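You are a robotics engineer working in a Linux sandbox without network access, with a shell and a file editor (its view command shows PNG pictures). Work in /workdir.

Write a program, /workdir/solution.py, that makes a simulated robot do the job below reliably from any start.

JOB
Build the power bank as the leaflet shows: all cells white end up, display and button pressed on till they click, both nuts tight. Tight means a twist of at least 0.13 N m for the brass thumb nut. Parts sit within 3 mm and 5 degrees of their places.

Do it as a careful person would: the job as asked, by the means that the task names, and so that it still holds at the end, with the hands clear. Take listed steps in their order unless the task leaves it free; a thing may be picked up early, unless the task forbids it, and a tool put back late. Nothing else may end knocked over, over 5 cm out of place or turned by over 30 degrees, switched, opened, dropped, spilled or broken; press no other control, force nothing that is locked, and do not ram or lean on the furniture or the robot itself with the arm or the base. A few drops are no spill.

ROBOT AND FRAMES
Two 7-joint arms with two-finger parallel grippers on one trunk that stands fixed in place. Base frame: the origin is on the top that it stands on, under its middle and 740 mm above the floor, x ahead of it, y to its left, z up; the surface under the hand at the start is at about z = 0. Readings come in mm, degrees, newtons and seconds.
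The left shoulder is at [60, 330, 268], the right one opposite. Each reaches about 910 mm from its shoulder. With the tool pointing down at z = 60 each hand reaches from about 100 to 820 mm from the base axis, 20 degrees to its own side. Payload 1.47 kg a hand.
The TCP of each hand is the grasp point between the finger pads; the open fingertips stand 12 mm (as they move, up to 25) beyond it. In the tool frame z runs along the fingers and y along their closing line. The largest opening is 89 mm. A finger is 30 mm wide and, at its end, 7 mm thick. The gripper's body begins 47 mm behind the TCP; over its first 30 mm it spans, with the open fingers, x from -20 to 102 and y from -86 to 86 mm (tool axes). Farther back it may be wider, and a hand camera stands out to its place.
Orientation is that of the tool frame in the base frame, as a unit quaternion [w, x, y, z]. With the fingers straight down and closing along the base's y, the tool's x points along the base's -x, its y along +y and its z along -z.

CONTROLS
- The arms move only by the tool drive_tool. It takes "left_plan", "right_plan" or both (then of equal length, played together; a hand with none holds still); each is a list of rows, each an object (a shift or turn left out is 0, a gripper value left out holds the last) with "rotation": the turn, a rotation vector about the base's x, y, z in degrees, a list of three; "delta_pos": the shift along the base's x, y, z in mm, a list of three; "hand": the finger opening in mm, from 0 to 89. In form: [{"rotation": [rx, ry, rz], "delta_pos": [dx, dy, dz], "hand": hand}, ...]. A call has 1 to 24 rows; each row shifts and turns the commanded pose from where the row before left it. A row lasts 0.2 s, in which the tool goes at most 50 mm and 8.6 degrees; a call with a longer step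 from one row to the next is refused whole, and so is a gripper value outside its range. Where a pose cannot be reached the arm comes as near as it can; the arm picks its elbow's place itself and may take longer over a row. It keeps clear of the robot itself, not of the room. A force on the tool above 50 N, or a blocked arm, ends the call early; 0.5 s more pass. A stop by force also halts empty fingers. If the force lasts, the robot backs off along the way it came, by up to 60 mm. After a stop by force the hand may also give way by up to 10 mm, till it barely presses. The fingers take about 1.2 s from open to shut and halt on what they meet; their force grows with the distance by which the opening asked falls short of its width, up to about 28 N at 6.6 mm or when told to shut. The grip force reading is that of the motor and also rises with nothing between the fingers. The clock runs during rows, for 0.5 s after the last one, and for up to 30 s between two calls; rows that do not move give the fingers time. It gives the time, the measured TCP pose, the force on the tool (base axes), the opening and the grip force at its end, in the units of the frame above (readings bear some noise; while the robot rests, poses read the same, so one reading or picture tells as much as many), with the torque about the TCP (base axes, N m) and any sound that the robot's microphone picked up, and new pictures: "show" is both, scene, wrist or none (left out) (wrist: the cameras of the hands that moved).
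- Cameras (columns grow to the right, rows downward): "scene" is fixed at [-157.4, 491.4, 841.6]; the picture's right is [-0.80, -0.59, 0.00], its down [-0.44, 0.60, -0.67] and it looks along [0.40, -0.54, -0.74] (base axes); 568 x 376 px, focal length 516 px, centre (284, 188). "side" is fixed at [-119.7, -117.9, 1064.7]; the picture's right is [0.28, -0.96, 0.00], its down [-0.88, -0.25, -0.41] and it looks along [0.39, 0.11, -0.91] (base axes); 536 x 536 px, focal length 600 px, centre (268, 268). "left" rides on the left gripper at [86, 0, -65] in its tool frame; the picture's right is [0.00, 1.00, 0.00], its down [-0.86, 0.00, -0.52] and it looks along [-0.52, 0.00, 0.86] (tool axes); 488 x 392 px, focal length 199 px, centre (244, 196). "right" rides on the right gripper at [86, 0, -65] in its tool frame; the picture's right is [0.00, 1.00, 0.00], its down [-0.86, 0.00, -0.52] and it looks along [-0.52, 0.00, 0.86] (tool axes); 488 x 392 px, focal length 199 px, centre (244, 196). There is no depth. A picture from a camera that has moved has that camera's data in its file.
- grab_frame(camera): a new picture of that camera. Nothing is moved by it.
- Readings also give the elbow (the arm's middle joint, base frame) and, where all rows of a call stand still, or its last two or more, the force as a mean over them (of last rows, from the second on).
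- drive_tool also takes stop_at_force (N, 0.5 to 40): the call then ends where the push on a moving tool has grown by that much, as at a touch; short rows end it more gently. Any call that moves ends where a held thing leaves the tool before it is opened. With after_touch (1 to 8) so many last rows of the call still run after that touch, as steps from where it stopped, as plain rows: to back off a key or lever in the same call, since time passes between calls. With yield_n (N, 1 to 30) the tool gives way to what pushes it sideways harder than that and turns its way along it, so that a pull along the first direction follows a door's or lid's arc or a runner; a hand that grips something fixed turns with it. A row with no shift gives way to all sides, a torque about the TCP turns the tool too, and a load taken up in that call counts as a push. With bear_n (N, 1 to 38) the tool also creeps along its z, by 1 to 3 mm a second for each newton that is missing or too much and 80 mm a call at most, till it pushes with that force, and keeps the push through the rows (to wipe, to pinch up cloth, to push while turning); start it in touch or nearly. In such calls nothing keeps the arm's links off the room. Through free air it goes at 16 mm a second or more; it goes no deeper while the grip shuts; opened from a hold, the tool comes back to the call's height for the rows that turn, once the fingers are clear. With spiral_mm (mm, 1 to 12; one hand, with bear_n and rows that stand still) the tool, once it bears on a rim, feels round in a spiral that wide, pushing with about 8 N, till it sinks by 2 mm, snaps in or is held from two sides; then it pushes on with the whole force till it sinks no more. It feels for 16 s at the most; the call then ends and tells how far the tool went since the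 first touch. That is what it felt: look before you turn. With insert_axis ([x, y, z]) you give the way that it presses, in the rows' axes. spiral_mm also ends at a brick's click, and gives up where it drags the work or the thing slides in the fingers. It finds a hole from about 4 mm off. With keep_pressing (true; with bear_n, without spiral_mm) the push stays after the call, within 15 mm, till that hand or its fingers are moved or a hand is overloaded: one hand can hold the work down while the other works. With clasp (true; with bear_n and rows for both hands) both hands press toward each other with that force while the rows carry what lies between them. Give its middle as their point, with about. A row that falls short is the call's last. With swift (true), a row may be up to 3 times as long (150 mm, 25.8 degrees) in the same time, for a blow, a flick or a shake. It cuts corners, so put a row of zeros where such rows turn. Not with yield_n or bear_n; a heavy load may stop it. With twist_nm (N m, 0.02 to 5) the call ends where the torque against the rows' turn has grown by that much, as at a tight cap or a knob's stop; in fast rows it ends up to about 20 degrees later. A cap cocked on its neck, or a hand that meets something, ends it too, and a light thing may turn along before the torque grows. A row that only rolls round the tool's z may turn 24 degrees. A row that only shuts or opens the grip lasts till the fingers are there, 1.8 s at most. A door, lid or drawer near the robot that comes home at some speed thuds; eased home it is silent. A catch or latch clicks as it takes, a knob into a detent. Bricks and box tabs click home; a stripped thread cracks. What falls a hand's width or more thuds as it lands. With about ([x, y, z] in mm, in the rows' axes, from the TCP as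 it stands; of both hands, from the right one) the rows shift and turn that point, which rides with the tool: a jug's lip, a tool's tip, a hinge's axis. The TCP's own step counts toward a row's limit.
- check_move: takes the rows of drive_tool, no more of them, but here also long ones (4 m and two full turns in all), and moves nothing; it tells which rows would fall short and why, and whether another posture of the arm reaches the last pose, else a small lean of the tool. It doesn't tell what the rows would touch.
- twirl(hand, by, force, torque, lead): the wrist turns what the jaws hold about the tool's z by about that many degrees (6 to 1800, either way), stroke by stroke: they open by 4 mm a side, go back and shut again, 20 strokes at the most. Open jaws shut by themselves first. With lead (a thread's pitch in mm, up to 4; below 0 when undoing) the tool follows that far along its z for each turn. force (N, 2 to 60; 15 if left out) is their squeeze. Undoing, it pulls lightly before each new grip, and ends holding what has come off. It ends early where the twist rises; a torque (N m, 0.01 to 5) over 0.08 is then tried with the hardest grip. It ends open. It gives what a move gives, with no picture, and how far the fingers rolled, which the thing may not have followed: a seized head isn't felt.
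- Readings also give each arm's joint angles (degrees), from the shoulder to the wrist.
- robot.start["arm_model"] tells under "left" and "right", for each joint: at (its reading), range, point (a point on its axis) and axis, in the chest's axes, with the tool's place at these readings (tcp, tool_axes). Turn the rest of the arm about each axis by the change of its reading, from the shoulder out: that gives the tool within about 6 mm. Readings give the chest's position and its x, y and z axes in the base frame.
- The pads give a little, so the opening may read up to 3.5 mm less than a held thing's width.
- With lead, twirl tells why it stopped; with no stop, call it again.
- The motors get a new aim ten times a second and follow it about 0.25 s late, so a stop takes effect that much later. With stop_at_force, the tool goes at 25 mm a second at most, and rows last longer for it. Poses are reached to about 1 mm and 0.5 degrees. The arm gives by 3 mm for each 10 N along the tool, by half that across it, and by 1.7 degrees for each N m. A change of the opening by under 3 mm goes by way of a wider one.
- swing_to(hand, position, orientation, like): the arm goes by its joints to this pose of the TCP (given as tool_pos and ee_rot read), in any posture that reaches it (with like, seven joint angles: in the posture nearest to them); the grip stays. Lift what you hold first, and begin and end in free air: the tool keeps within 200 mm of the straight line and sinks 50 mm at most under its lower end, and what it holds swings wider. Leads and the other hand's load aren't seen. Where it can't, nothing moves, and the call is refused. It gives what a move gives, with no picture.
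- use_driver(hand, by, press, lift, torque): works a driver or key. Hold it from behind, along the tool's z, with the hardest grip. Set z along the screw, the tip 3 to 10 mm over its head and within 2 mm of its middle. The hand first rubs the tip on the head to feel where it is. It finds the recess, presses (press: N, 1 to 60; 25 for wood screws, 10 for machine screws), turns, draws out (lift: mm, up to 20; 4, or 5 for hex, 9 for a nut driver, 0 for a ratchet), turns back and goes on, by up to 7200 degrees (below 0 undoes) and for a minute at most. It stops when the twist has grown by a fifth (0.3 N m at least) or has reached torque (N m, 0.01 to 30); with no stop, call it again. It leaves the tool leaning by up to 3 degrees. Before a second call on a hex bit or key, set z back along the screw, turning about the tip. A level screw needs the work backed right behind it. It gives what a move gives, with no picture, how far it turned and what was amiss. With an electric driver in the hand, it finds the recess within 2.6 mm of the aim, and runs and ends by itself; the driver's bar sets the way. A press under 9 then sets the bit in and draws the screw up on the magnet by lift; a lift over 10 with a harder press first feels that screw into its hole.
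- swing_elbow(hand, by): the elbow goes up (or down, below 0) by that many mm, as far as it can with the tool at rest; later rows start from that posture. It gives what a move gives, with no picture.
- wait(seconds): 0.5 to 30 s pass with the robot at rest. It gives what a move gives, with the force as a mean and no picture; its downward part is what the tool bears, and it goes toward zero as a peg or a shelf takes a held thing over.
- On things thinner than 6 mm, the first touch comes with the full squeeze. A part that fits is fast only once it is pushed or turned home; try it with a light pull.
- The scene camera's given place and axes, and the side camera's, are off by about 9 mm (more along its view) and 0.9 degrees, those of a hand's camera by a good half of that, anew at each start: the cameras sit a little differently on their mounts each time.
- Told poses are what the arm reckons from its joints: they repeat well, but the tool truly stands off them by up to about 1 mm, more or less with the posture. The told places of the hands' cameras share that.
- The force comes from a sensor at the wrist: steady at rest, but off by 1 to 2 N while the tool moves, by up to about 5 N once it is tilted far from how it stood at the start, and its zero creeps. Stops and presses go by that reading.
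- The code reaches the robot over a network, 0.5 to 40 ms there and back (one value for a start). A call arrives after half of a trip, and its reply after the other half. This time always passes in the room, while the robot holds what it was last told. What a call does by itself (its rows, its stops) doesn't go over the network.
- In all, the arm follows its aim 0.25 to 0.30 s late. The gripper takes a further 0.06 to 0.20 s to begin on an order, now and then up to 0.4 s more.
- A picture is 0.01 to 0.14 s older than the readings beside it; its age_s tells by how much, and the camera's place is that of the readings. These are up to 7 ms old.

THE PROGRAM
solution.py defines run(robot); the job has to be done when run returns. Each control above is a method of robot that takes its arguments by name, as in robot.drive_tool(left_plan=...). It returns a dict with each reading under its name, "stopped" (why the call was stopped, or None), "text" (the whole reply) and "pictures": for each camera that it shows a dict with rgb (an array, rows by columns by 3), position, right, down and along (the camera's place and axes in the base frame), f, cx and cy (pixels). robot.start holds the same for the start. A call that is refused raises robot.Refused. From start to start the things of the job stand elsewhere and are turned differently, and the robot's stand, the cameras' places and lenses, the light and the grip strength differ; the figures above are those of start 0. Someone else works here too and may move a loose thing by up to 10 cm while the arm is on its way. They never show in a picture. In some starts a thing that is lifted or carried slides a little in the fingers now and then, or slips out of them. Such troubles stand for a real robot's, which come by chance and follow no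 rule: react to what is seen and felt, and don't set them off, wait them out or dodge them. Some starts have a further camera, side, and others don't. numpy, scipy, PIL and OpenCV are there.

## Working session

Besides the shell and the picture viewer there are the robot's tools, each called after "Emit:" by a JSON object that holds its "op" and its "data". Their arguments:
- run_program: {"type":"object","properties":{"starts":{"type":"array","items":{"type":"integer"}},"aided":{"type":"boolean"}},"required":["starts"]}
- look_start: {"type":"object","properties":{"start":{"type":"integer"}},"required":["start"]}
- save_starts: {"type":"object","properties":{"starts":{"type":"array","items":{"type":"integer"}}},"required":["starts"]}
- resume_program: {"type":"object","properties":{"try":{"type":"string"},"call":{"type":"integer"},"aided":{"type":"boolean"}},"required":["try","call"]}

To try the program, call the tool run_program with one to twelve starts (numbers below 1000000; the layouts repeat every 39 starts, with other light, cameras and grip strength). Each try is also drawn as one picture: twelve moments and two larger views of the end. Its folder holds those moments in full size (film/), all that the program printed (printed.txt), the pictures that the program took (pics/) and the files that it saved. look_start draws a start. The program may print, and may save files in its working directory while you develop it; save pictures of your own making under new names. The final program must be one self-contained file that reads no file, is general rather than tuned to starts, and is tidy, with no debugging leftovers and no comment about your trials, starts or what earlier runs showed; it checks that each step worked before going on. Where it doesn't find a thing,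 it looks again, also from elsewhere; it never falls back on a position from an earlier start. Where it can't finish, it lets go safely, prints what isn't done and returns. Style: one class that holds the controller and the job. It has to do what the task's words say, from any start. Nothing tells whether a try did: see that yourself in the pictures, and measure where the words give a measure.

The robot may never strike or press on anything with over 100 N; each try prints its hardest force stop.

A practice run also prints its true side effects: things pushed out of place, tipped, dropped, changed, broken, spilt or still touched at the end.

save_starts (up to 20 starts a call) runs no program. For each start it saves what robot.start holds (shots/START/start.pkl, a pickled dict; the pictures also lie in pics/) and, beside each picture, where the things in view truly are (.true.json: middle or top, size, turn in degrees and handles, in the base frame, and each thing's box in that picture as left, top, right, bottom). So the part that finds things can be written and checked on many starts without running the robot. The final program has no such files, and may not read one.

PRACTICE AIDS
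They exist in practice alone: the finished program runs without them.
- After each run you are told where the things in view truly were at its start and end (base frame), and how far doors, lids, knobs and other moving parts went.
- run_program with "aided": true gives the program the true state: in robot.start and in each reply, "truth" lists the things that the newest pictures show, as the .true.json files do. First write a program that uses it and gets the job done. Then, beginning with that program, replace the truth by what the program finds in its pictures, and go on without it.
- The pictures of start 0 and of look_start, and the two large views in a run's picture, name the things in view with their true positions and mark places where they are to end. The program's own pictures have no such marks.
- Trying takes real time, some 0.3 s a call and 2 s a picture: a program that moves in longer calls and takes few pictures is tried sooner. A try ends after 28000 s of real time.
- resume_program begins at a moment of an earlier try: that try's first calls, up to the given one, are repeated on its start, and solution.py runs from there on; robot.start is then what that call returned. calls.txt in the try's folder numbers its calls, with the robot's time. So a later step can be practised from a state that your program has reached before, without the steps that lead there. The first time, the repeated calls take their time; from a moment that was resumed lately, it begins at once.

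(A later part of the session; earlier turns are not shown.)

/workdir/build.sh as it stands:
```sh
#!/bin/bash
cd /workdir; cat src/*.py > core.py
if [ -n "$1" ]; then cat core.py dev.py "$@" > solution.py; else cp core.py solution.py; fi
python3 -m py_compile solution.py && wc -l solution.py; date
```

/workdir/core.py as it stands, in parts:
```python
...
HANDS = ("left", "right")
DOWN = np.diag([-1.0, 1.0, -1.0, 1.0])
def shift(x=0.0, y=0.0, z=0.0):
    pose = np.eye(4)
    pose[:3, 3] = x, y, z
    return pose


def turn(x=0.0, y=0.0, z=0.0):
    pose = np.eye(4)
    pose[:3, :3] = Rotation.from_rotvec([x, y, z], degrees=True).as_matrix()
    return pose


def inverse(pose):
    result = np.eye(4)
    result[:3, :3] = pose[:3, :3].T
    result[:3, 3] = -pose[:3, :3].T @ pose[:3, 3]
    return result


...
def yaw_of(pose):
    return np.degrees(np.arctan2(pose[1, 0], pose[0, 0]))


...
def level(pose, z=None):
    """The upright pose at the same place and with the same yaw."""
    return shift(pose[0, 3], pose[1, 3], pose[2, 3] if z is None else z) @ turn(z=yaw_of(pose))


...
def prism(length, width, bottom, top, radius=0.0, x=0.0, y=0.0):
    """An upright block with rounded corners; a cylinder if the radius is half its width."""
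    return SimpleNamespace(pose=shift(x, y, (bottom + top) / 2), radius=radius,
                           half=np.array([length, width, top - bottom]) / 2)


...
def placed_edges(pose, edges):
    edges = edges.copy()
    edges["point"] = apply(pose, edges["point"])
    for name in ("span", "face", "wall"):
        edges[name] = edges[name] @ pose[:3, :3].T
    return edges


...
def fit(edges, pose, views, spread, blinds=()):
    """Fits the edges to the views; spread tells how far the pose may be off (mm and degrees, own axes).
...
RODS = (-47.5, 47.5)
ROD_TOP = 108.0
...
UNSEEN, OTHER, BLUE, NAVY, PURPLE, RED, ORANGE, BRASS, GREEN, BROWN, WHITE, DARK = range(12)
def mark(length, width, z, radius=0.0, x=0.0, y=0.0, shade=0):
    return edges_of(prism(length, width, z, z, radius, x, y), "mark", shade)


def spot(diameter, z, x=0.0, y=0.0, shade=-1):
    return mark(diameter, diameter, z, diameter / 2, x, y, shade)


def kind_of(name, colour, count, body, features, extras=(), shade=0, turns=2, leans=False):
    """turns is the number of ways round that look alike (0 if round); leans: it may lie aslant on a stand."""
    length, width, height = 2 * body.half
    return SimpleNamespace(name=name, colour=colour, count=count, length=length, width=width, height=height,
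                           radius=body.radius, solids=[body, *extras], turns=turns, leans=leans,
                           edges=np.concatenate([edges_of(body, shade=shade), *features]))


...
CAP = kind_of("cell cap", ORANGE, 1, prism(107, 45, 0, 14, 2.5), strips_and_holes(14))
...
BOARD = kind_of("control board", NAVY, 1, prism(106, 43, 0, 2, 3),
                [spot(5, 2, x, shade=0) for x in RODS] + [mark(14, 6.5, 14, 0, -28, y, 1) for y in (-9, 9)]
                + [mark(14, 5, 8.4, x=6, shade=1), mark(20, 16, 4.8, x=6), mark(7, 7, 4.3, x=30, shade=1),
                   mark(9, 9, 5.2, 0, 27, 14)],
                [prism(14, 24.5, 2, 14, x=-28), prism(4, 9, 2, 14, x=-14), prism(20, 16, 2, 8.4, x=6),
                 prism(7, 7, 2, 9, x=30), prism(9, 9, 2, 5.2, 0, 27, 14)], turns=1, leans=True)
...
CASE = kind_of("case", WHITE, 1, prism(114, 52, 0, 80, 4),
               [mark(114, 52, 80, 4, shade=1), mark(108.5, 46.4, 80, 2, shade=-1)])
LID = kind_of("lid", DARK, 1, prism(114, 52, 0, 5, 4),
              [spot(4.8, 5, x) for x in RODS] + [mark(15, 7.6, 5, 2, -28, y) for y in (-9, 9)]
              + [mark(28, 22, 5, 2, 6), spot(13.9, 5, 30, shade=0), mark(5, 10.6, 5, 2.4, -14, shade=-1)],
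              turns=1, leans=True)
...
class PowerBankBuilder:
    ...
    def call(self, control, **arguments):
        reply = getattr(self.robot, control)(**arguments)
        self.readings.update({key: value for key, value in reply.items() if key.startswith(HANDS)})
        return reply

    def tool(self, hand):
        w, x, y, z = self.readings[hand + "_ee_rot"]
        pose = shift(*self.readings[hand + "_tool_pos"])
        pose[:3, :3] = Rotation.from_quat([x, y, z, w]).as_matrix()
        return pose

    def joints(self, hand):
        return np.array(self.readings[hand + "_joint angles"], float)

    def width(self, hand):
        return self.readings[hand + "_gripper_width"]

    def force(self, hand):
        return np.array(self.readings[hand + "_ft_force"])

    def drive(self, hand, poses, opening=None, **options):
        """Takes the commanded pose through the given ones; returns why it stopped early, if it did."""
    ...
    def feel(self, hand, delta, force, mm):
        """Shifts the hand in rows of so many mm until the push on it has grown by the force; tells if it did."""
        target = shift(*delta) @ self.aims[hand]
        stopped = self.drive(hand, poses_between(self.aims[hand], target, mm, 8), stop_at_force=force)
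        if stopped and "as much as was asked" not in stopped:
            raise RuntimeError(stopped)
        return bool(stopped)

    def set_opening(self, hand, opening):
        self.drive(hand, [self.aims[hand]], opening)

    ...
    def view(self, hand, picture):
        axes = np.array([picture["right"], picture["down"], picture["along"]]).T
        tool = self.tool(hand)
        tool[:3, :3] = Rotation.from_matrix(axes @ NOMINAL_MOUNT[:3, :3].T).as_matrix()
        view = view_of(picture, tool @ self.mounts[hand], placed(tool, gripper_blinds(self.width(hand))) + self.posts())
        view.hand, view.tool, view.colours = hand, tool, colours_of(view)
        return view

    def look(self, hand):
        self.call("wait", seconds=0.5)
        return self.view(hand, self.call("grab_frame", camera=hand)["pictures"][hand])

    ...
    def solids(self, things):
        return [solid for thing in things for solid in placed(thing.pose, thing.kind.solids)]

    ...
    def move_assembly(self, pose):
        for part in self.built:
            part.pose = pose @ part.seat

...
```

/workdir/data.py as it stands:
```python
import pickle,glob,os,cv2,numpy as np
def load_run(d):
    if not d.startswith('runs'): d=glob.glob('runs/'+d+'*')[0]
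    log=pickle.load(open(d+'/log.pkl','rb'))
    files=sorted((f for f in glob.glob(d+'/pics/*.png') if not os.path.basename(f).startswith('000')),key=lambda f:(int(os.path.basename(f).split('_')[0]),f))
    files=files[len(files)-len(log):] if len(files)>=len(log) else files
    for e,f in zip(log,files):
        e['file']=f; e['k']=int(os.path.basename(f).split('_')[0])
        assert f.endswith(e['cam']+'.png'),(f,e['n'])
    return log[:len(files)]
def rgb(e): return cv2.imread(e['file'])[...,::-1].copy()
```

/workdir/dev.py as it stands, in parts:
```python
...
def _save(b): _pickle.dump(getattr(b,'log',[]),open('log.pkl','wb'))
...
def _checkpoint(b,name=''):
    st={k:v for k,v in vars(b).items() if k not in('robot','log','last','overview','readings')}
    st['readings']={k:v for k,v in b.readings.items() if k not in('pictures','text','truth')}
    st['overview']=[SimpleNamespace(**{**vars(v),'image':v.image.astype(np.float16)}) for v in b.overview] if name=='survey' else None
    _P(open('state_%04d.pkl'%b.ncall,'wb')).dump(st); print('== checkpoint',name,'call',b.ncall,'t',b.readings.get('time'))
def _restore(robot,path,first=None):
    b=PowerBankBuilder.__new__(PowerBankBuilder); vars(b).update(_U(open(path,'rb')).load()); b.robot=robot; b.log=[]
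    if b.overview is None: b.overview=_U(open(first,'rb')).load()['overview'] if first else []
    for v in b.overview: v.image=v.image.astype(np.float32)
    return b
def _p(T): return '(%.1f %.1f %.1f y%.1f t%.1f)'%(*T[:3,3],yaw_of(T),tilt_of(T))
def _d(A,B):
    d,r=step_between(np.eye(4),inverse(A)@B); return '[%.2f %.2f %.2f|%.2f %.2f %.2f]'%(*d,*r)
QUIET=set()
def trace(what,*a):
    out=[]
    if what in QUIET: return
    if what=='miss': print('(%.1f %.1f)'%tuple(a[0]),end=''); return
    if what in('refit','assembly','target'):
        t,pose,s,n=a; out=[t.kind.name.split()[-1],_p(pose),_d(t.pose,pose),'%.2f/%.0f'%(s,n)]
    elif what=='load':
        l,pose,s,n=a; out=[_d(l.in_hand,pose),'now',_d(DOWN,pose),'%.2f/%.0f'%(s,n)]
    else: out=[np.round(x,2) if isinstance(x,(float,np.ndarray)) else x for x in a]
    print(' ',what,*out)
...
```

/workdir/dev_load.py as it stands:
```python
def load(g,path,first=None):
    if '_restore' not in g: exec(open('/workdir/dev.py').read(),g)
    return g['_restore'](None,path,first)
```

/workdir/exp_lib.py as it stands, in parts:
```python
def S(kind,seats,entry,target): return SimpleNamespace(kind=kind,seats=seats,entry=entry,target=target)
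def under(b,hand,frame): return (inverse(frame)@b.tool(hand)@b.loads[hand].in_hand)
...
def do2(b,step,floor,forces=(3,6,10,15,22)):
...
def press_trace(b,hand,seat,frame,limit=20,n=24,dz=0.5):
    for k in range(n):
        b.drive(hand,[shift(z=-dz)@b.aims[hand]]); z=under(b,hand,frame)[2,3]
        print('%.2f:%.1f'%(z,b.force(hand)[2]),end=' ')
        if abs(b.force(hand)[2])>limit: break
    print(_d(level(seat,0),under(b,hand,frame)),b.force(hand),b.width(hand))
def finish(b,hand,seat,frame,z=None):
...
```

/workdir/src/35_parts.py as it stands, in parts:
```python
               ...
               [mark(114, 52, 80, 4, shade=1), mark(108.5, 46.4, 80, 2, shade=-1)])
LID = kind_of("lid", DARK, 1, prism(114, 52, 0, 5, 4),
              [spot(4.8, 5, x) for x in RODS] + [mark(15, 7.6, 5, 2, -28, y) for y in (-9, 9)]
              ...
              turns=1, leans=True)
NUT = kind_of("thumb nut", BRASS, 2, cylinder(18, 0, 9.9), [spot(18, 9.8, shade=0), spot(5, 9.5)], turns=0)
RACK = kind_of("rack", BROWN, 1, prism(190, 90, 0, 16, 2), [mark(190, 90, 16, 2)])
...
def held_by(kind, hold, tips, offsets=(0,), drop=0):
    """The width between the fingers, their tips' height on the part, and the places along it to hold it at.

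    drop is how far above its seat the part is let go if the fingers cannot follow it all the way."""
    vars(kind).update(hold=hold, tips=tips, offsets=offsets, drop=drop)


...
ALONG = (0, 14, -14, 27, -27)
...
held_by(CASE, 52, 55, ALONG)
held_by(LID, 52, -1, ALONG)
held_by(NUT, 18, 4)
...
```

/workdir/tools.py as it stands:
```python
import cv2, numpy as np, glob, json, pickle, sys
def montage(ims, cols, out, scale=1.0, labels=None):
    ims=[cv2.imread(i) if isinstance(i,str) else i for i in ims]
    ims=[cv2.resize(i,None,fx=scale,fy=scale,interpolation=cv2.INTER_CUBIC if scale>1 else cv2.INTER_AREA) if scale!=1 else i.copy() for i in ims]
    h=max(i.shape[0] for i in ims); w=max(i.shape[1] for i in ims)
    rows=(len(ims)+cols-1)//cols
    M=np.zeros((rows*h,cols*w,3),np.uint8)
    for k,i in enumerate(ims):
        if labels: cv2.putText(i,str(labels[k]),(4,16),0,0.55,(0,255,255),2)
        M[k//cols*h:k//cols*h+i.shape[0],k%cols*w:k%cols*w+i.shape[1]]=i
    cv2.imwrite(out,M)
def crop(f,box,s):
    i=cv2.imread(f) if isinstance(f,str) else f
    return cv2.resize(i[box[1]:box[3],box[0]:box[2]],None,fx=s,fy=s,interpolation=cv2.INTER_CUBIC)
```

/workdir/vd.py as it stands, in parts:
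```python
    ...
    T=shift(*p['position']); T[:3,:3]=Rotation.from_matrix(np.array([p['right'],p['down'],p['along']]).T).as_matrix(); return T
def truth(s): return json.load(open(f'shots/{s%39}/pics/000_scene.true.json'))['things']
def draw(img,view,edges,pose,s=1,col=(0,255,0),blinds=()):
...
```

```bash
cd /workdir && cat > exp_a.py <<'EOF'
def run(robot):
    b=_restore(robot,'/workdir/runs/025_start5/state_0727.pkl'); QUIET.update(['pick short'])
    b.built[-1].seat[2,3]=12
    board=[p for p in b.built if p.kind is BOARD][0].seat
    try:
        hand,seat,frame=do2(b,S(LID,[level(board,92)],ROD_TOP+3,CASE),103)
        for floor in (97,85):
            z=under(b,hand,frame)[2,3]
            hit=b.feel(hand,(0,0,floor-z),3,1.0); print('to',floor,hit,_d(level(seat,0),under(b,hand,frame)),b.force(hand),b.readings[hand+'_ft_torque'])
            if hit: break
        press_trace(b,hand,seat,frame,limit=6)
        b.look(hand)
        finish(b,hand,seat,frame)
    finally: _save(b)
EOF
./build.sh exp_lib.py exp_a.py; tail -1 runs/025_start5/calls.txt
```

```text
1360 solution.py
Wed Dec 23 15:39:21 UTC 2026
727 933.1 s grab_frame
```

Emit:
{"op": "resume_program", "data": {"try": "025_start5", "call": 727}}

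```text
start 5: the program ran to its end; ended at 985 s after 44 calls; force stops 0; side effects: none; picture: runs/026_start5/film.png
truly, at the start (base frame, mm): power bank base middle [174.0, -24.0, 54.0], turned 170.0 degrees; green contact plate middle [171.0, -143.0, 8.0], turned -119.0 degrees; black cell holder middle [333.0, -146.0, 12.0], turned -64.0 degrees; purple cell middle [317.0, 315.0, 33.0], turned -166.0 degrees; purple cell middle [255.0, 217.0, 33.0], turned -43.0 degrees; purple cell middle [255.0, 167.0, 33.0], turned 4.0 degrees; purple cell middle [335.0, -24.0, 33.0], turned -143.0 degrees; purple cell middle [98.0, 127.0, 33.0], turned 57.0 degrees; purple cell middle [205.0, 217.0, 33.0], turned 145.0 degrees; purple cell middle [205.0, 167.0, 33.0], turned -168.0 degrees; purple cell middle [205.0, 117.0, 33.0], turned -121.0 degrees; orange cell cap middle [331.0, -353.0, 7.0], turned -153.0 degrees; white spacer middle [436.0, -153.0, 5.0], turned -25.0 degrees; white spacer middle [384.0, -60.0, 5.0], turned 11.0 degrees; blue control board middle [306.0, 187.0, 11.0], turned -92.0 degrees; silver case middle [411.0, 34.0, 40.0], turned 80.0 degrees
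truly, at the end (base frame, mm): power bank base middle [177.0, -23.0, 54.0], turned 170.0 degrees; black cell holder middle [177.0, -23.0, 20.0], turned -10.0 degrees; orange cell cap middle [177.0, -23.0, 68.0], turned 170.0 degrees; blue control board middle [177.0, -23.0, 92.0], turned -10.0 degrees; silver case middle [178.0, -23.0, 52.0], turned -10.0 degrees; grey top plate middle [177.0, -23.0, 96.0], turned -10.0 degrees; charge display middle [183.0, -24.0, 94.0], turned 170.0 degrees; red button cap middle [207.0, -28.0, 95.0], turned -144.0 degrees; brass thumb nut middle [286.0, 28.0, 5.0], turned -156.0 degrees; brass thumb nut middle [288.0, -242.0, 5.0], turned -11.0 degrees; leaflet middle [582.0, 75.0, 133.0], turned -90.0 degrees
--- lid 727 933.1
  refit lid (429.8 197.4 9.5 y-94.7 t0.8) [-0.69 0.21 -1.77|-0.30 0.20 -0.07] 0.75/253
  refit lid (429.6 196.6 11.2 y-94.7 t0.0) [0.78 -0.07 1.69|-0.54 -0.57 0.00] 0.74/538
  width 51.9 [ 0.4 -0.3 -0.2]
  assembly base (176.9 -23.7 0.1 y169.8 t0.0) [0.08 0.90 0.21|-0.00 0.00 -0.21] 0.64/620
  target base (177.0 -23.7 0.1 y169.8 t0.0) [-0.06 0.03 -0.03|-0.00 -0.00 -0.01] 0.83/279
  load [0.18 -0.03 0.22|-0.10 0.04 -0.08] now [0.60 0.03 -17.30|-0.07 -0.42 179.82] 0.76/266
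  assembly base (176.9 -23.7 0.1 y169.8 t0.0) [0.01 0.00 -0.00|0.00 0.00 0.03] 0.60/886
  target base (176.9 -23.7 0.1 y169.8 t0.0) [-0.04 0.03 -0.00|0.00 -0.00 -0.03] 0.78/409
(-0.1 -0.1)settled [0.10 0.08 21.37|0.08 -0.04 0.13]
== checkpoint settled call 755 t 967.5
touch False [-0.30 0.01 103.07|0.08 -0.04 0.13] [ 0.5 -0.3 -0.6]
to 97 False [-0.35 0.30 96.87|0.08 -0.04 0.13] [ 0.7 -0.3 -0.7] [0.06, 0.11, 0.02]
to 85 True [-0.22 0.12 95.47|0.08 -0.04 0.13] [ 0.5 -0.5 -0.1] [0.08, 0.08, 0.02]
95.47:-0.1 95.27:1.7 95.27:1.9 94.97:4.5 94.97:4.4 94.97:4.6 94.97:6.9 [-0.03 0.60 94.97|0.19 0.09 0.13] [-1.5 -1.1  6.9] 51.9
  refit lid (177.8 -23.6 95.5 y-10.0 t0.2) [0.80 0.28 0.37|0.03 0.23 0.21] 0.48/274
== checkpoint lid call 771 t 985.1
```

```bash
cd /workdir && python -c "
import tools,glob
f=sorted(glob.glob('runs/026_start5/pics/*_right.png'))
print(f)
tools.montage([tools.crop(x,(94,60,394,330),2.4) for x in f[-6:]],3,'v/a.png',1.0,[x[-13:] for x in f[-6:]])"; ls runs/026_start5/film
```

```text
['runs/026_start5/pics/797_right.png', 'runs/026_start5/pics/801_right.png', 'runs/026_start5/pics/814_right.png', 'runs/026_start5/pics/818_right.png', 'runs/026_start5/pics/831_right.png', 'runs/026_start5/pics/835_right.png']
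00_864s.png
01_864s.png
02_911s.png
03_911s.png
04_911s.png
05_911s.png
06_960s.png
07_960s.png
08_960s.png
09_960s.png
10_985s.png
11_985s.png
```

View /workdir/v/a.png

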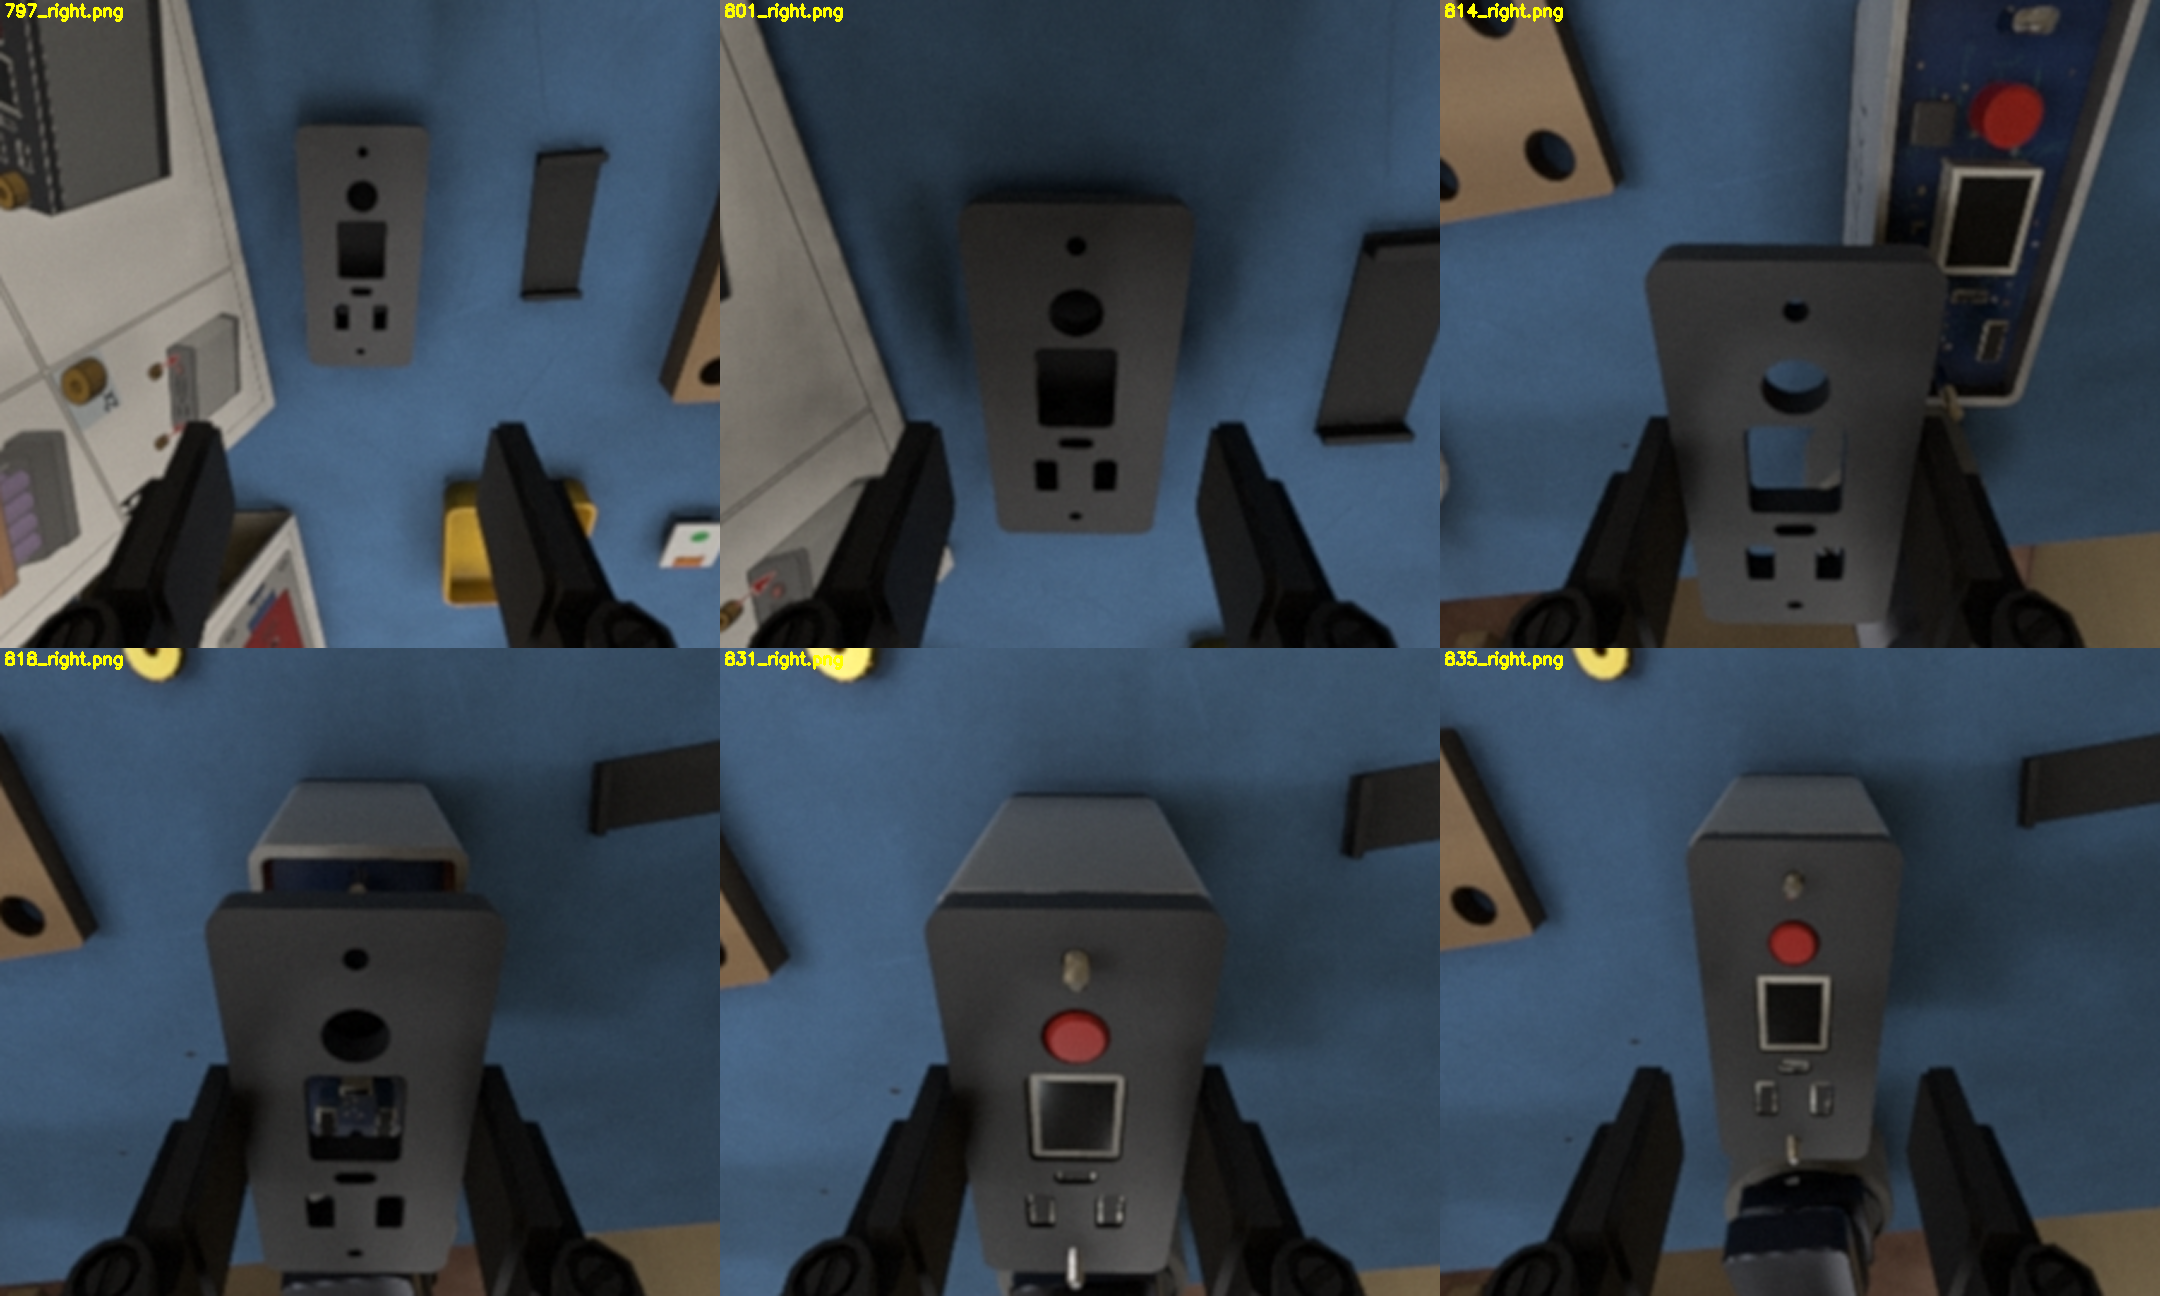

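```bash
cd /workdir && export OMP_NUM_THREADS=1 OPENBLAS_NUM_THREADS=1 && cat m1.py | head -30; cat > lg.py <<'EOF'
import pickle,glob,cv2,numpy as np
def views(g,run):
    log=pickle.load(open(run+'/log.pkl','rb')); fs=sorted(f for f in glob.glob(run+'/pics/*.png'))
    fs=[f for f in fs if f.endswith(('left.png','right.png'))]; fs=sorted(fs,key=lambda f:int(f.split('/')[-1].split('_')[0]))[-len(log):]
    out=[]
    for e,f in zip(log,fs):
        pic=dict(e['pic'],rgb=cv2.imread(f)[...,::-1])
        B=g['PowerBankBuilder']; b=B.__new__(B); b.readings=e['readings']; b.mounts={e['cam']:e['mount']}; b.posts=lambda:[]
        v=b.view(e['cam'],pic); v.file=f; v.tag=e['tag']; v.n=e['n']; v.rgb=pic['rgb']; v.width=b.width(e['cam']); out.append(v)
    return out
EOF
cat > t6.py <<'EOF'
exec(open('core.py').read())
import dev_load as D, lg
b=D.load(globals(),'runs/026_start5/state_0771.pkl')
V=lg.views(globals(),'runs/026_start5')
for h in (4,5,6,7,8,9):
    K=kind_of("lid", DARK, 1, prism(114, 52, 0, h, 4),
              [spot(4.8, h, x) for x in RODS] + [mark(15, 7.6, h, 2, -28, y) for y in (-9, 9)]
              + [mark(28, 22, h, 2, 6), spot(13.9, h, 30, shade=0), mark(5, 10.6, h, 2.4, -14, shade=-1)])
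    r=[]
    for v in V[2:4]:
        p,s,n=fit(K.edges,v.tool@DOWN@shift(0.6,0,-12.3-h)@turn(z=180),[v],(1,1,1,.5,.5,.5)); r.append('%s %.2f'%(_d(DOWN,inverse(v.tool)@p),s))
    p,s,n=fit(K.edges,shift(177,-23.5,100-h)@turn(z=-10),[V[-1]],(1,1,1,.5,.5,.5))
    print(h,r,_p(p),'%.2f'%s)
EOF
python t6.py
```

```text
import sys
from tools import *
from data import *
log=load_run(sys.argv[1])
a,b=int(sys.argv[2]),int(sys.argv[3])
montage([e['file'] for e in log[a:b]],int(sys.argv[4]) if len(sys.argv)>4 else 4,'v/a.png',labels=[f"{i+a}/{e['k']} {e['tag']}" for i,e in enumerate(log[a:b])])
4 ['[0.65 0.02 -16.35|-0.02 -0.39 179.85] 0.69', '[0.59 0.03 -16.29|-0.06 -0.31 179.82] 0.76'] (177.9 -23.6 96.5 y-10.0 t0.3) 0.46
5 ['[0.56 0.03 -17.30|-0.01 -0.39 179.84] 0.69', '[0.58 0.03 -17.29|-0.06 -0.31 179.82] 0.76'] (177.7 -23.6 95.5 y-10.0 t0.3) 0.48
6 ['[0.49 0.03 -18.26|-0.01 -0.37 179.84] 0.68', '[0.53 0.04 -18.25|-0.05 -0.32 179.83] 0.75'] (177.5 -23.5 94.5 y-10.0 t0.2) 0.48
7 ['[0.36 0.04 -19.19|-0.02 -0.35 179.83] 0.70', '[0.48 0.04 -19.23|-0.05 -0.32 179.83] 0.77'] (177.3 -23.5 93.5 y-10.0 t0.2) 0.49
8 ['[0.59 0.05 -20.32|-0.02 -0.42 179.84] 0.74', '[0.62 0.04 -20.31|-0.08 -0.31 179.82] 0.79'] (177.0 -23.4 92.4 y-10.0 t0.2) 0.50
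9 ['[0.90 0.05 -21.50|-0.06 -0.41 179.84] 0.72', '[0.86 0.04 -21.47|-0.15 -0.29 179.83] 0.76'] (176.8 -23.4 91.3 y-10.0 t0.2) 0.50
```

```bash
cd /workdir && python - <<'EOF'
s=open('src/35_parts.py').read()
old=s[s.index('LID = kind_of'):s.index('NUT = kind_of')]
new='''LID = kind_of("lid", DARK, 1, prism(114, 52, 0, 8, 4),
              [spot(4.8, 8, x) for x in RODS] + [mark(15, 7.6, 8, 2, -28, y) for y in (-9, 9)]
              + [mark(28, 22, 8, 2, 6), spot(13.9, 8, 30, shade=0), mark(5, 10.6, 8, 2.4, -14, shade=-1)],
              turns=1, leans=True)
'''
s=s.replace(old,new).replace('held_by(LID, 52, -1, ALONG)','held_by(LID, 52, 1, ALONG)')
open('src/35_parts.py','w').write(s)
EOF
cat > exp_a.py <<'EOF'
def run(robot):
    b=_restore(robot,'/workdir/runs/026_start5/state_0771.pkl'); QUIET.update(['pick short'])
    b.built[-1].seat[2,3]=92
    try:
        hand,seat,frame=do2(b,S(NUT,[shift(47.5,0,100)],ROD_TOP,LID),98)
        _checkpoint(b,'touch')
        for k in range(4):
            t=b.readings['time']
            r=b.call('twirl',hand=hand,by=1800,lead=0.7,torque=0.2)
            print('twirl',b.readings['time']-t,_d(level(seat,0),under(b,hand,frame)),b.width(hand),b.force(hand)); print([l for l in r['text'].split('\n') if not l.startswith(('left','right','chest','time'))])
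            b.aims[hand]=b.tool(hand); b.look(hand)
            if r['stopped']: break
        _checkpoint(b,'twirled')
    finally: _save(b)
EOF
./build.sh exp_lib.py exp_a.py; tail -1 runs/026_start5/calls.txt
```

```text
1360 solution.py
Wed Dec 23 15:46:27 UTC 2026
771 985.1 s grab_frame
```

Emit:
{"op": "resume_program", "data": {"try": "026_start5", "call": 771}}

```text
start 5: the program crashed; ended at 1003 s after 16 calls; force stops 0; side effects: pb nut0 is still touched; picture: runs/027_start5/film.png
truly, at the start (base frame, mm): power bank base middle [174.0, -24.0, 54.0], turned 170.0 degrees; green contact plate middle [171.0, -143.0, 8.0], turned -119.0 degrees; black cell holder middle [333.0, -146.0, 12.0], turned -64.0 degrees; purple cell middle [317.0, 315.0, 33.0], turned -166.0 degrees; purple cell middle [255.0, 217.0, 33.0], turned -43.0 degrees; purple cell middle [255.0, 167.0, 33.0], turned 4.0 degrees; purple cell middle [335.0, -24.0, 33.0], turned -143.0 degrees; purple cell middle [98.0, 127.0, 33.0], turned 57.0 degrees; purple cell middle [205.0, 217.0, 33.0], turned 145.0 degrees; purple cell middle [205.0, 167.0, 33.0], turned -168.0 degrees; purple cell middle [205.0, 117.0, 33.0], turned -121.0 degrees; orange cell cap middle [331.0, -353.0, 7.0], turned -153.0 degrees; white spacer middle [436.0, -153.0, 5.0], turned -25.0 degrees; white spacer middle [384.0, -60.0, 5.0], turned 11.0 degrees; blue control board middle [306.0, 187.0, 11.0], turned -92.0 degrees; silver case middle [411.0, 34.0, 40.0], turned 80.0 degrees
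truly, at the end (base frame, mm): power bank base middle [177.0, -23.0, 54.0], turned 170.0 degrees; orange cell cap middle [177.0, -23.0, 68.0], turned 170.0 degrees; blue control board middle [177.0, -23.0, 92.0], turned -10.0 degrees; silver case middle [178.0, -23.0, 52.0], turned -10.0 degrees; grey top plate middle [177.0, -23.0, 96.0], turned -10.0 degrees; charge display middle [183.0, -24.0, 94.0], turned 170.0 degrees; red button cap middle [207.0, -28.0, 95.0], turned -144.0 degrees; brass thumb nut middle [286.0, 28.0, 131.0], turned -156.0 degrees; brass thumb nut middle [288.0, -242.0, 5.0], turned -11.0 degrees; leaflet middle [582.0, 75.0, 133.0], turned -90.0 degrees; yellow scrap tray middle [345.0, 412.0, 12.0], turned -90.0 degrees; new lcd panel middle [220.0, 422.0, 10.0], turned -90.0 degrees
--- thumb nut 771 985.1
  refit nut (286.0 27.6 0.0 y1.2 t0.0) [0.36 -0.18 -0.03|0.00 0.00 0.00] 0.76/58
  refit nut (285.7 27.8 0.2 y1.2 t0.0) [-0.31 0.17 0.22|0.00 0.00 0.00] 0.68/124
  width 17.7 [ 0.2 -0.6 -0.1]
Traceback (most recent call last):
  File "solution.py", line 1351, in run
    hand,seat,frame=do2(b,S(NUT,[shift(47.5,0,100)],ROD_TOP,LID),98)
                    ~~~^^^^^^^^^^^^^^^^^^^^^^^^^^^^^^^^^^^^^^^^^^^^^
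  File "solution.py", line 1324, in do2
    seat,frame,drop=b.install(hand,step)
                    ~~~~~~~~~^^^^^^^^^^^
  File "solution.py", line 1220, in install
    raise RuntimeError("no way to put the %s on" % kind.name)
RuntimeError: no way to put the thumb nut on
```

```bash
cd /workdir && sed -i 's/    b.built\[-1\].seat\[2,3\]=92/    b.built[-1].seat[2,3]=92; b.move_assembly(b.built[0].pose)/' exp_a.py && ./build.sh exp_lib.py exp_a.py
```

```text
1360 solution.py
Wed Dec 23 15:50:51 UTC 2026
```

Emit:
{"op": "resume_program", "data": {"try": "026_start5", "call": 771}}

```text
start 5: the program ran to its end; ended at 1186 s after 38 calls; force stops 0; side effects: none; picture: runs/028_start5/film.png
truly, at the start (base frame, mm): power bank base middle [174.0, -24.0, 54.0], turned 170.0 degrees; green contact plate middle [171.0, -143.0, 8.0], turned -119.0 degrees; black cell holder middle [333.0, -146.0, 12.0], turned -64.0 degrees; purple cell middle [317.0, 315.0, 33.0], turned -166.0 degrees; purple cell middle [255.0, 217.0, 33.0], turned -43.0 degrees; purple cell middle [255.0, 167.0, 33.0], turned 4.0 degrees; purple cell middle [335.0, -24.0, 33.0], turned -143.0 degrees; purple cell middle [98.0, 127.0, 33.0], turned 57.0 degrees; purple cell middle [205.0, 217.0, 33.0], turned 145.0 degrees; purple cell middle [205.0, 167.0, 33.0], turned -168.0 degrees; purple cell middle [205.0, 117.0, 33.0], turned -121.0 degrees; orange cell cap middle [331.0, -353.0, 7.0], turned -153.0 degrees; white spacer middle [436.0, -153.0, 5.0], turned -25.0 degrees; white spacer middle [384.0, -60.0, 5.0], turned 11.0 degrees; blue control board middle [306.0, 187.0, 11.0], turned -92.0 degrees; silver case middle [411.0, 34.0, 40.0], turned 80.0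 degrees
truly, at the end (base frame, mm): power bank base middle [176.0, -24.0, 54.0], turned 170.0 degrees; blue control board middle [176.0, -24.0, 92.0], turned -10.0 degrees; silver case middle [177.0, -23.0, 52.0], turned -10.0 degrees; grey top plate middle [176.0, -24.0, 96.0], turned -10.0 degrees; charge display middle [182.0, -25.0, 94.0], turned 170.0 degrees; red button cap middle [206.0, -29.0, 95.0], turned -145.0 degrees; brass thumb nut middle [129.0, -15.0, 105.0], turned 64.0 degrees; brass thumb nut middle [288.0, -242.0, 5.0], turned -11.0 degrees
--- thumb nut 771 985.1
  refit nut (285.9 27.8 0.0 y1.2 t0.0) [0.21 0.01 -0.02|0.00 0.00 -0.00] 0.77/58
  refit nut (285.7 27.9 0.1 y1.2 t0.0) [-0.24 0.08 0.10|0.00 0.00 0.00] 0.72/124
  width 17.7 [ 0.3 -0.4  0. ]
  assembly base (177.3 -23.5 0.1 y170.0 t0.0) [-0.36 -0.20 0.01|-0.00 -0.00 0.16] 0.44/471
  target base (177.3 -23.7 0.1 y170.0 t0.0) [-0.04 0.13 0.01|-0.00 -0.00 -0.04] 0.60/212
  load [0.31 0.01 -0.02|-0.02 0.30 0.00] now [-0.06 0.01 -28.70|0.09 0.31 -0.12] 0.72/53
  assembly base (177.2 -23.4 0.2 y170.1 t0.0) [0.08 -0.06 0.03|-0.00 0.00 0.05] 0.45/964
  target base (177.2 -23.6 0.2 y170.0 t0.0) [-0.02 0.14 0.03|-0.00 0.00 -0.03] 0.48/501
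(0.1 0.4)(0.2 0.4)(0.0 0.2)settled [-0.00 0.20 10.60|-0.01 0.19 -0.24]
== checkpoint settled call 799 t 1015.3
touch True [-0.03 -0.21 106.40|-0.01 0.19 -0.24] [ 0.  -0.6  0.1]
== checkpoint touch call 800 t 1017.6
  extra 801 {'fingers rolled': 1020.0, 'strokes': 7}
twirl 61.30000000000007 [0.23 -0.10 103.20|0.01 -0.36 -120.08] 27.6 [ 0.3 -0.5 -0.4]
['fingers rolled: 1020.0', 'strokes: 7']
  extra 804 {'fingers rolled': 890.0, 'strokes': 6}
twirl 60.0 [0.80 -0.16 101.50|-0.29 -0.07 -110.39] 27.6 [ 0.4 -0.7 -0.1]
['fingers rolled: 890.0', 'strokes: 6']
  STOP 807 the twist at the wrist rose to the torque asked for
  extra 807 {'fingers rolled': 386.0, 'strokes': 5}
twirl 44.5 [1.08 0.02 100.40|-0.68 0.53 85.57] 26.7 [ 0.5 -0.9 -0.2]
['fingers rolled: 386.0', 'strokes: 5', 'stopped: the twist at the wrist rose to the torque asked for']
== checkpoint twirled call 809 t 1186.5
```

```bash
cd /workdir && cat > exp_a.py <<'EOF'
def run(robot):
    b=_restore(robot,'/workdir/runs/028_start5/state_0809.pkl'); QUIET.update(['pick short'])
    hand=[h for h in HANDS if b.loads[h]][0]; frame=b.built[0].pose; seat=shift(47.5,0,100)
    try:
        print(b.joints(hand))
        b.set_opening(hand,0); r=b.call('wait',seconds=0.5); print(b.width(hand),b.readings[hand+'_ft_torque'],b.force(hand))
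        y0=yaw_of(b.tool(hand))
        for k in range(8):
            st=b.drive(hand,[b.aims[hand]@turn(z=0.5)]); print('%.2f:%.2f'%(yaw_of(b.tool(hand))-y0,b.readings[hand+'_ft_torque'][2]),end=' ')
            if abs(b.readings[hand+'_ft_torque'][2])>0.25: break
        print()
        finish(b,hand,seat,frame,100)
        hand,seat,frame=do2(b,S(NUT,[shift(-47.5,0,100)],ROD_TOP,LID),98)
        _checkpoint(b,'touch')
        for k in range(5):
            t=b.readings['time']
            r=b.call('twirl',hand=hand,by=1800,lead=1.0,torque=0.17)
            print('twirl',b.readings['time']-t,_d(level(seat,0),under(b,hand,frame)),b.width(hand),b.force(hand),b.joints(hand)[6])
            b.aims[hand]=b.tool(hand); b.look(hand)
            if r['stopped']: break
        _checkpoint(b,'twirled')
        b.set_opening(hand,0); r=b.call('wait',seconds=0.5); print(b.width(hand),b.readings[hand+'_ft_torque'],b.force(hand))
        y0=yaw_of(b.tool(hand))
        st=b.drive(hand,[b.aims[hand]@turn(z=0.5*k) for k in range(1,21)],twist_nm=0.16); print(st,'%.2f:%.2f'%(yaw_of(b.tool(hand))-y0,b.readings[hand+'_ft_torque'][2]))
        finish(b,hand,seat,frame,100)
    finally: _save(b)
EOF
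./build.sh exp_lib.py exp_a.py; tail -1 runs/028_start5/calls.txt
```

```text
1372 solution.py
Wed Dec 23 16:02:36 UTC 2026
809 1186.5 s grab_frame
```

Emit:
{"op": "resume_program", "data": {"try": "028_start5", "call": 809}}

```text
start 5: the program ran to its end; ended at 1417 s after 62 calls; force stops 0; side effects: none; picture: runs/029_start5/film.png
truly, at the start (base frame, mm): power bank base middle [174.0, -24.0, 54.0], turned 170.0 degrees; green contact plate middle [171.0, -143.0, 8.0], turned -119.0 degrees; black cell holder middle [333.0, -146.0, 12.0], turned -64.0 degrees; purple cell middle [317.0, 315.0, 33.0], turned -166.0 degrees; purple cell middle [255.0, 217.0, 33.0], turned -43.0 degrees; purple cell middle [255.0, 167.0, 33.0], turned 4.0 degrees; purple cell middle [335.0, -24.0, 33.0], turned -143.0 degrees; purple cell middle [98.0, 127.0, 33.0], turned 57.0 degrees; purple cell middle [205.0, 217.0, 33.0], turned 145.0 degrees; purple cell middle [205.0, 167.0, 33.0], turned -168.0 degrees; purple cell middle [205.0, 117.0, 33.0], turned -121.0 degrees; orange cell cap middle [331.0, -353.0, 7.0], turned -153.0 degrees; white spacer middle [436.0, -153.0, 5.0], turned -25.0 degrees; white spacer middle [384.0, -60.0, 5.0], turned 11.0 degrees; blue control board middle [306.0, 187.0, 11.0], turned -92.0 degrees; silver case middle [411.0, 34.0, 40.0], turned 80.0 degrees
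truly, at the end (base frame, mm): power bank base middle [176.0, -23.0, 54.0], turned 169.0 degrees; blue control board middle [177.0, -23.0, 92.0], turned -11.0 degrees; silver case middle [177.0, -23.0, 52.0], turned -11.0 degrees; grey top plate middle [177.0, -24.0, 96.0], turned -11.0 degrees; charge display middle [182.0, -25.0, 94.0], turned 169.0 degrees; red button cap middle [206.0, -29.0, 95.0], turned -146.0 degrees; brass thumb nut middle [130.0, -14.0, 105.0], turned 61.0 degrees; brass thumb nut middle [223.0, -33.0, 105.0], turned 97.0 degrees; leaflet middle [582.0, 75.0, 133.0], turned -90.0 degrees
[ 51.7 -22.8  26.5 154.9  14.1  46.2  -9.1]
17.7 [0.13, 0.06, 0.02] [ 0.4 -0.8 -0.3]
-0.25:0.17 -0.50:0.16 -0.92:0.21 -1.72:0.21 -1.97:0.17 -2.29:0.20 -3.12:0.20 -3.37:0.18 
  refit nut (129.8 -14.6 100.2 y170.1 t0.1) [0.74 -0.51 0.06|0.12 -0.01 0.00] 0.66/66
== checkpoint thumb nut call 823 t 1198.3
--- thumb nut 823 1198.3
  refit nut (287.6 -242.2 -0.5 y2.3 t0.0) [0.49 -0.14 -0.00|0.00 0.00 0.00] 0.87/59
  refit nut (287.5 -242.2 -0.3 y2.3 t0.0) [-0.09 0.02 0.25|0.00 0.00 0.00] 0.80/126
  width 18.0 [ 0.1 -0.5 -0.2]
  assembly base (176.8 -23.6 0.2 y168.4 t0.0) [0.43 0.19 0.02|-0.00 0.00 -1.65] 0.53/437
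  target base (176.7 -23.7 0.3 y168.5 t0.0) [0.06 0.19 0.13|-0.00 -0.00 0.13] 0.61/169
  load [0.49 0.02 0.08|0.00 0.58 0.00] now [0.60 0.02 -28.81|-0.02 0.46 0.06] 0.74/56
  assembly base (176.9 -23.3 0.6 y168.9 t0.0) [-0.07 -0.29 0.42|-0.00 0.00 0.46] 0.53/866
  target base (176.6 -23.7 0.4 y168.6 t0.0) [0.17 0.48 -0.22|-0.00 0.00 -0.23] 0.62/297
(-0.4 -0.0)(-0.2 -0.2)(0.1 -0.7)(-0.2 -0.2)settled [-0.23 -0.21 10.50|-0.03 -0.11 -0.13]
== checkpoint settled call 854 t 1237.7
touch True [-0.23 -0.31 106.20|-0.03 -0.11 -0.13] [-0.4 -0.5 -0.1]
== checkpoint touch call 855 t 1239.8
  extra 856 {'fingers rolled': 1120.0, 'strokes': 7}
twirl 62.40000000000009 [-0.98 -0.24 102.69|-1.14 0.95 139.96] 27.6 [ 0.1 -0.5 -0.2] -152.4
  extra 859 {'fingers rolled': 900.0, 'strokes': 6}
twirl 60.200000000000045 [-0.78 -0.07 101.50|-0.55 0.93 139.34] 27.6 [ 0.1 -0.7 -0.2] -152.9
  STOP 862 the twist at the wrist rose to the torque asked for
  extra 862 {'fingers rolled': 362.0, 'strokes': 5}
twirl 43.59999999999991 [0.23 -1.90 100.61|-0.47 0.19 -71.39] 27.6 [ 0.2 -0.7 -0.3] -4.6
== checkpoint twirled call 864 t 1409.1
17.1 [0.13, 0.02, 0.02] [ 0.2 -0.8 -0.4]
  STOP 867 stopped in row 6 (left hand): the torque grew by the amount asked; the commanded pose is now the measured one
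stopped in row 6 (left hand): the torque grew by the amount asked; the commanded pose is now the measured one -2.22:0.00
  refit nut (223.4 -32.5 100.4 y-176.4 t0.1) [-0.24 -0.58 -0.04|0.03 -0.08 -0.00] 0.66/68
== checkpoint thumb nut call 871 t 1416.5
```

```bash
cd /workdir && export OMP_NUM_THREADS=1 OPENBLAS_NUM_THREADS=1 && ./build.sh >/dev/null; cat > t6.py <<'EOF'
exec(open('core.py').read())
import dev_load as D, lg, glob, json, pickle
rng=np.random.default_rng(0)
for run in ['014','016','017','020','021','022','023','024','025','026','028','029']:
    run='runs/%s_start5'%run
    sts=sorted(glob.glob(run+'/state_*.pkl'))
    if not sts: continue
    try: V=lg.views(globals(),run)
    except Exception as e: print(run,e); continue
    for st in sts[-1:]:
        b=D.load(globals(),st); n=b.ncall
        v=[v for v in V if v.n<=n][-1]
        if b.built[-1].kind is CAP: b.built[-1].seat[2,3]=61
        b.move_assembly(b.built[0].pose)
        edges=np.concatenate([placed_edges(p.seat,p.kind.edges) for p in b.built]); bl=b.solids(b.built)
        P=level(b.built[0].pose,0)
        p,s,a=fit(edges,P,[v],(2,2,.3,.01,.01,1.5),bl); w=[]
        for k in range(12):
            d=rng.uniform(15,90); an=rng.uniform(0,6.3); Q=P@shift(d*np.cos(an),d*np.sin(an))@turn(z=rng.normal()*5); b.move_assembly(Q)
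            w.append(fit(edges,Q,[v],(2,2,.3,.01,.01,1.5),b.solids(b.built))[1])
        print(run,len(b.built),b.built[-1].kind.name,'%.2f/%.0f'%(s,a),np.sort(w)[::-1][:5].round(2))
# cells' tops
import collections
bad=0;tot=0
for s in range(39):
    for f in glob.glob('shots/%d/pics/*.true.json'%s):
        cam=f.replace('.true.json','.json'); c=json.load(open(cam)); im=cv2.imread(f.replace('.true.json','.png'))
        T=json.load(open(f))
        T=T if isinstance(T,list) else T.get('things',T)
        if s==0 and 'side' in f: print(T[0])
        for t in T:
            if 'cell'==t['name'].split()[-1]:
                tot+=1
                if abs(t['middle'][2]-33)>1 or t['size'][2]<60: print(s,t)
print(tot)
EOF
python t6.py 2>&1 | tail -30
```

```text
runs/014_start5 3 cell holder 0.65/505 [0.21 0.14 0.1  0.09 0.08]
runs/017_start5 7 cell 0.45/666 [0.12 0.12 0.09 0.08 0.07]
runs/021_start5 12 cell cap 0.79/401 [0.24 0.23 0.18 0.14 0.14]
runs/022_start5 15 control board 0.49/404 [0.2  0.17 0.15 0.15 0.14]
runs/023_start5 16 button 0.49/409 [0.2  0.19 0.17 0.16 0.15]
runs/024_start5 17 display 0.61/503 [0.22 0.16 0.15 0.14 0.14]
runs/025_start5 18 case 0.75/781 [0.3  0.19 0.17 0.15 0.13]
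runs/026_start5 19 lid 0.31/349 [0.13 0.12 0.12 0.11 0.1 ]
runs/028_start5 19 lid 0.41/396 [0.13 0.12 0.11 0.11 0.1 ]
runs/029_start5 21 thumb nut 0.57/529 [0.26 0.23 0.22 0.17 0.16]
{'name': 'power bank base', 'centre': [273.0, 28.0, 54.0], 'size': [114.0, 52.0, 108.0], 'yaw': 173.0, 'tilt': 0, 'foot_top_z': [0.0, 108.0], 'box': [229, 246, 277, 322]}
Traceback (most recent call last):
  File "/workdir/t6.py", line 34, in <module>
    if abs(t['middle'][2]-33)>1 or t['size'][2]<60: print(s,t)
           ~^^^^^^^^^^
KeyError: 'middle'
```

```bash
cd /workdir && cat > t6.py <<'EOF'
import glob,json,collections
C=collections.Counter(); L=collections.defaultdict(dict)
for s in range(39):
    for f in glob.glob('shots/%d/pics/*.true.json'%s):
        T=json.load(open(f)); T=T if isinstance(T,list) else T.get('things',T)
        for t in T: L[s][(t['name'],round(t['centre'][0]),round(t['centre'][1]))]=t
    for t in L[s].values(): C[t['name'],t.get('tilt'),tuple(t['size'])]+=1
for k in sorted(C,key=str): print(k,C[k])
EOF
python t6.py | awk '{print}' | head -70
```

```text
('black cell holder', 0, (107.0, 45.0, 24.0)) 39
('blue control board', 0, (106.0, 43.0, 14.0)) 20
('blue control board', 10, (106.0, 43.0, 14.0)) 1
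('blue control board', 12, (106.0, 43.0, 14.0)) 2
('blue control board', 13, (106.0, 43.0, 14.0)) 1
('blue control board', 15, (106.0, 43.0, 14.0)) 1
('blue control board', 16, (106.0, 43.0, 14.0)) 1
('blue control board', 19, (106.0, 43.0, 14.0)) 1
('blue control board', 20, (106.0, 43.0, 14.0)) 1
('blue control board', 4, (106.0, 43.0, 14.0)) 2
('blue control board', 5, (106.0, 43.0, 14.0)) 2
('blue control board', 6, (106.0, 43.0, 14.0)) 4
('blue control board', 7, (106.0, 43.0, 14.0)) 3
('green contact plate', 0, (107.0, 45.0, 5.0)) 25
('green contact plate', 11, (107.0, 45.0, 5.0)) 1
('green contact plate', 12, (107.0, 45.0, 5.0)) 1
('green contact plate', 13, (107.0, 45.0, 5.0)) 2
('green contact plate', 17, (107.0, 45.0, 5.0)) 1
('green contact plate', 4, (107.0, 45.0, 5.0)) 2
('green contact plate', 5, (107.0, 45.0, 5.0)) 3
('green contact plate', 6, (107.0, 45.0, 5.0)) 1
('green contact plate', 7, (107.0, 45.0, 5.0)) 1
('green contact plate', 8, (107.0, 45.0, 5.0)) 1
('green contact plate', 9, (107.0, 45.0, 5.0)) 1
('orange cell cap', 0, (107.0, 45.0, 14.0)) 39
('power bank base', 0, (114.0, 52.0, 108.0)) 39
('purple cell', 0, (18.0, 18.0, 65.0)) 312
('silver case', 0, (114.0, 52.0, 80.0)) 39
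('white spacer', 0, (12.0, 12.0, 10.0)) 78
```

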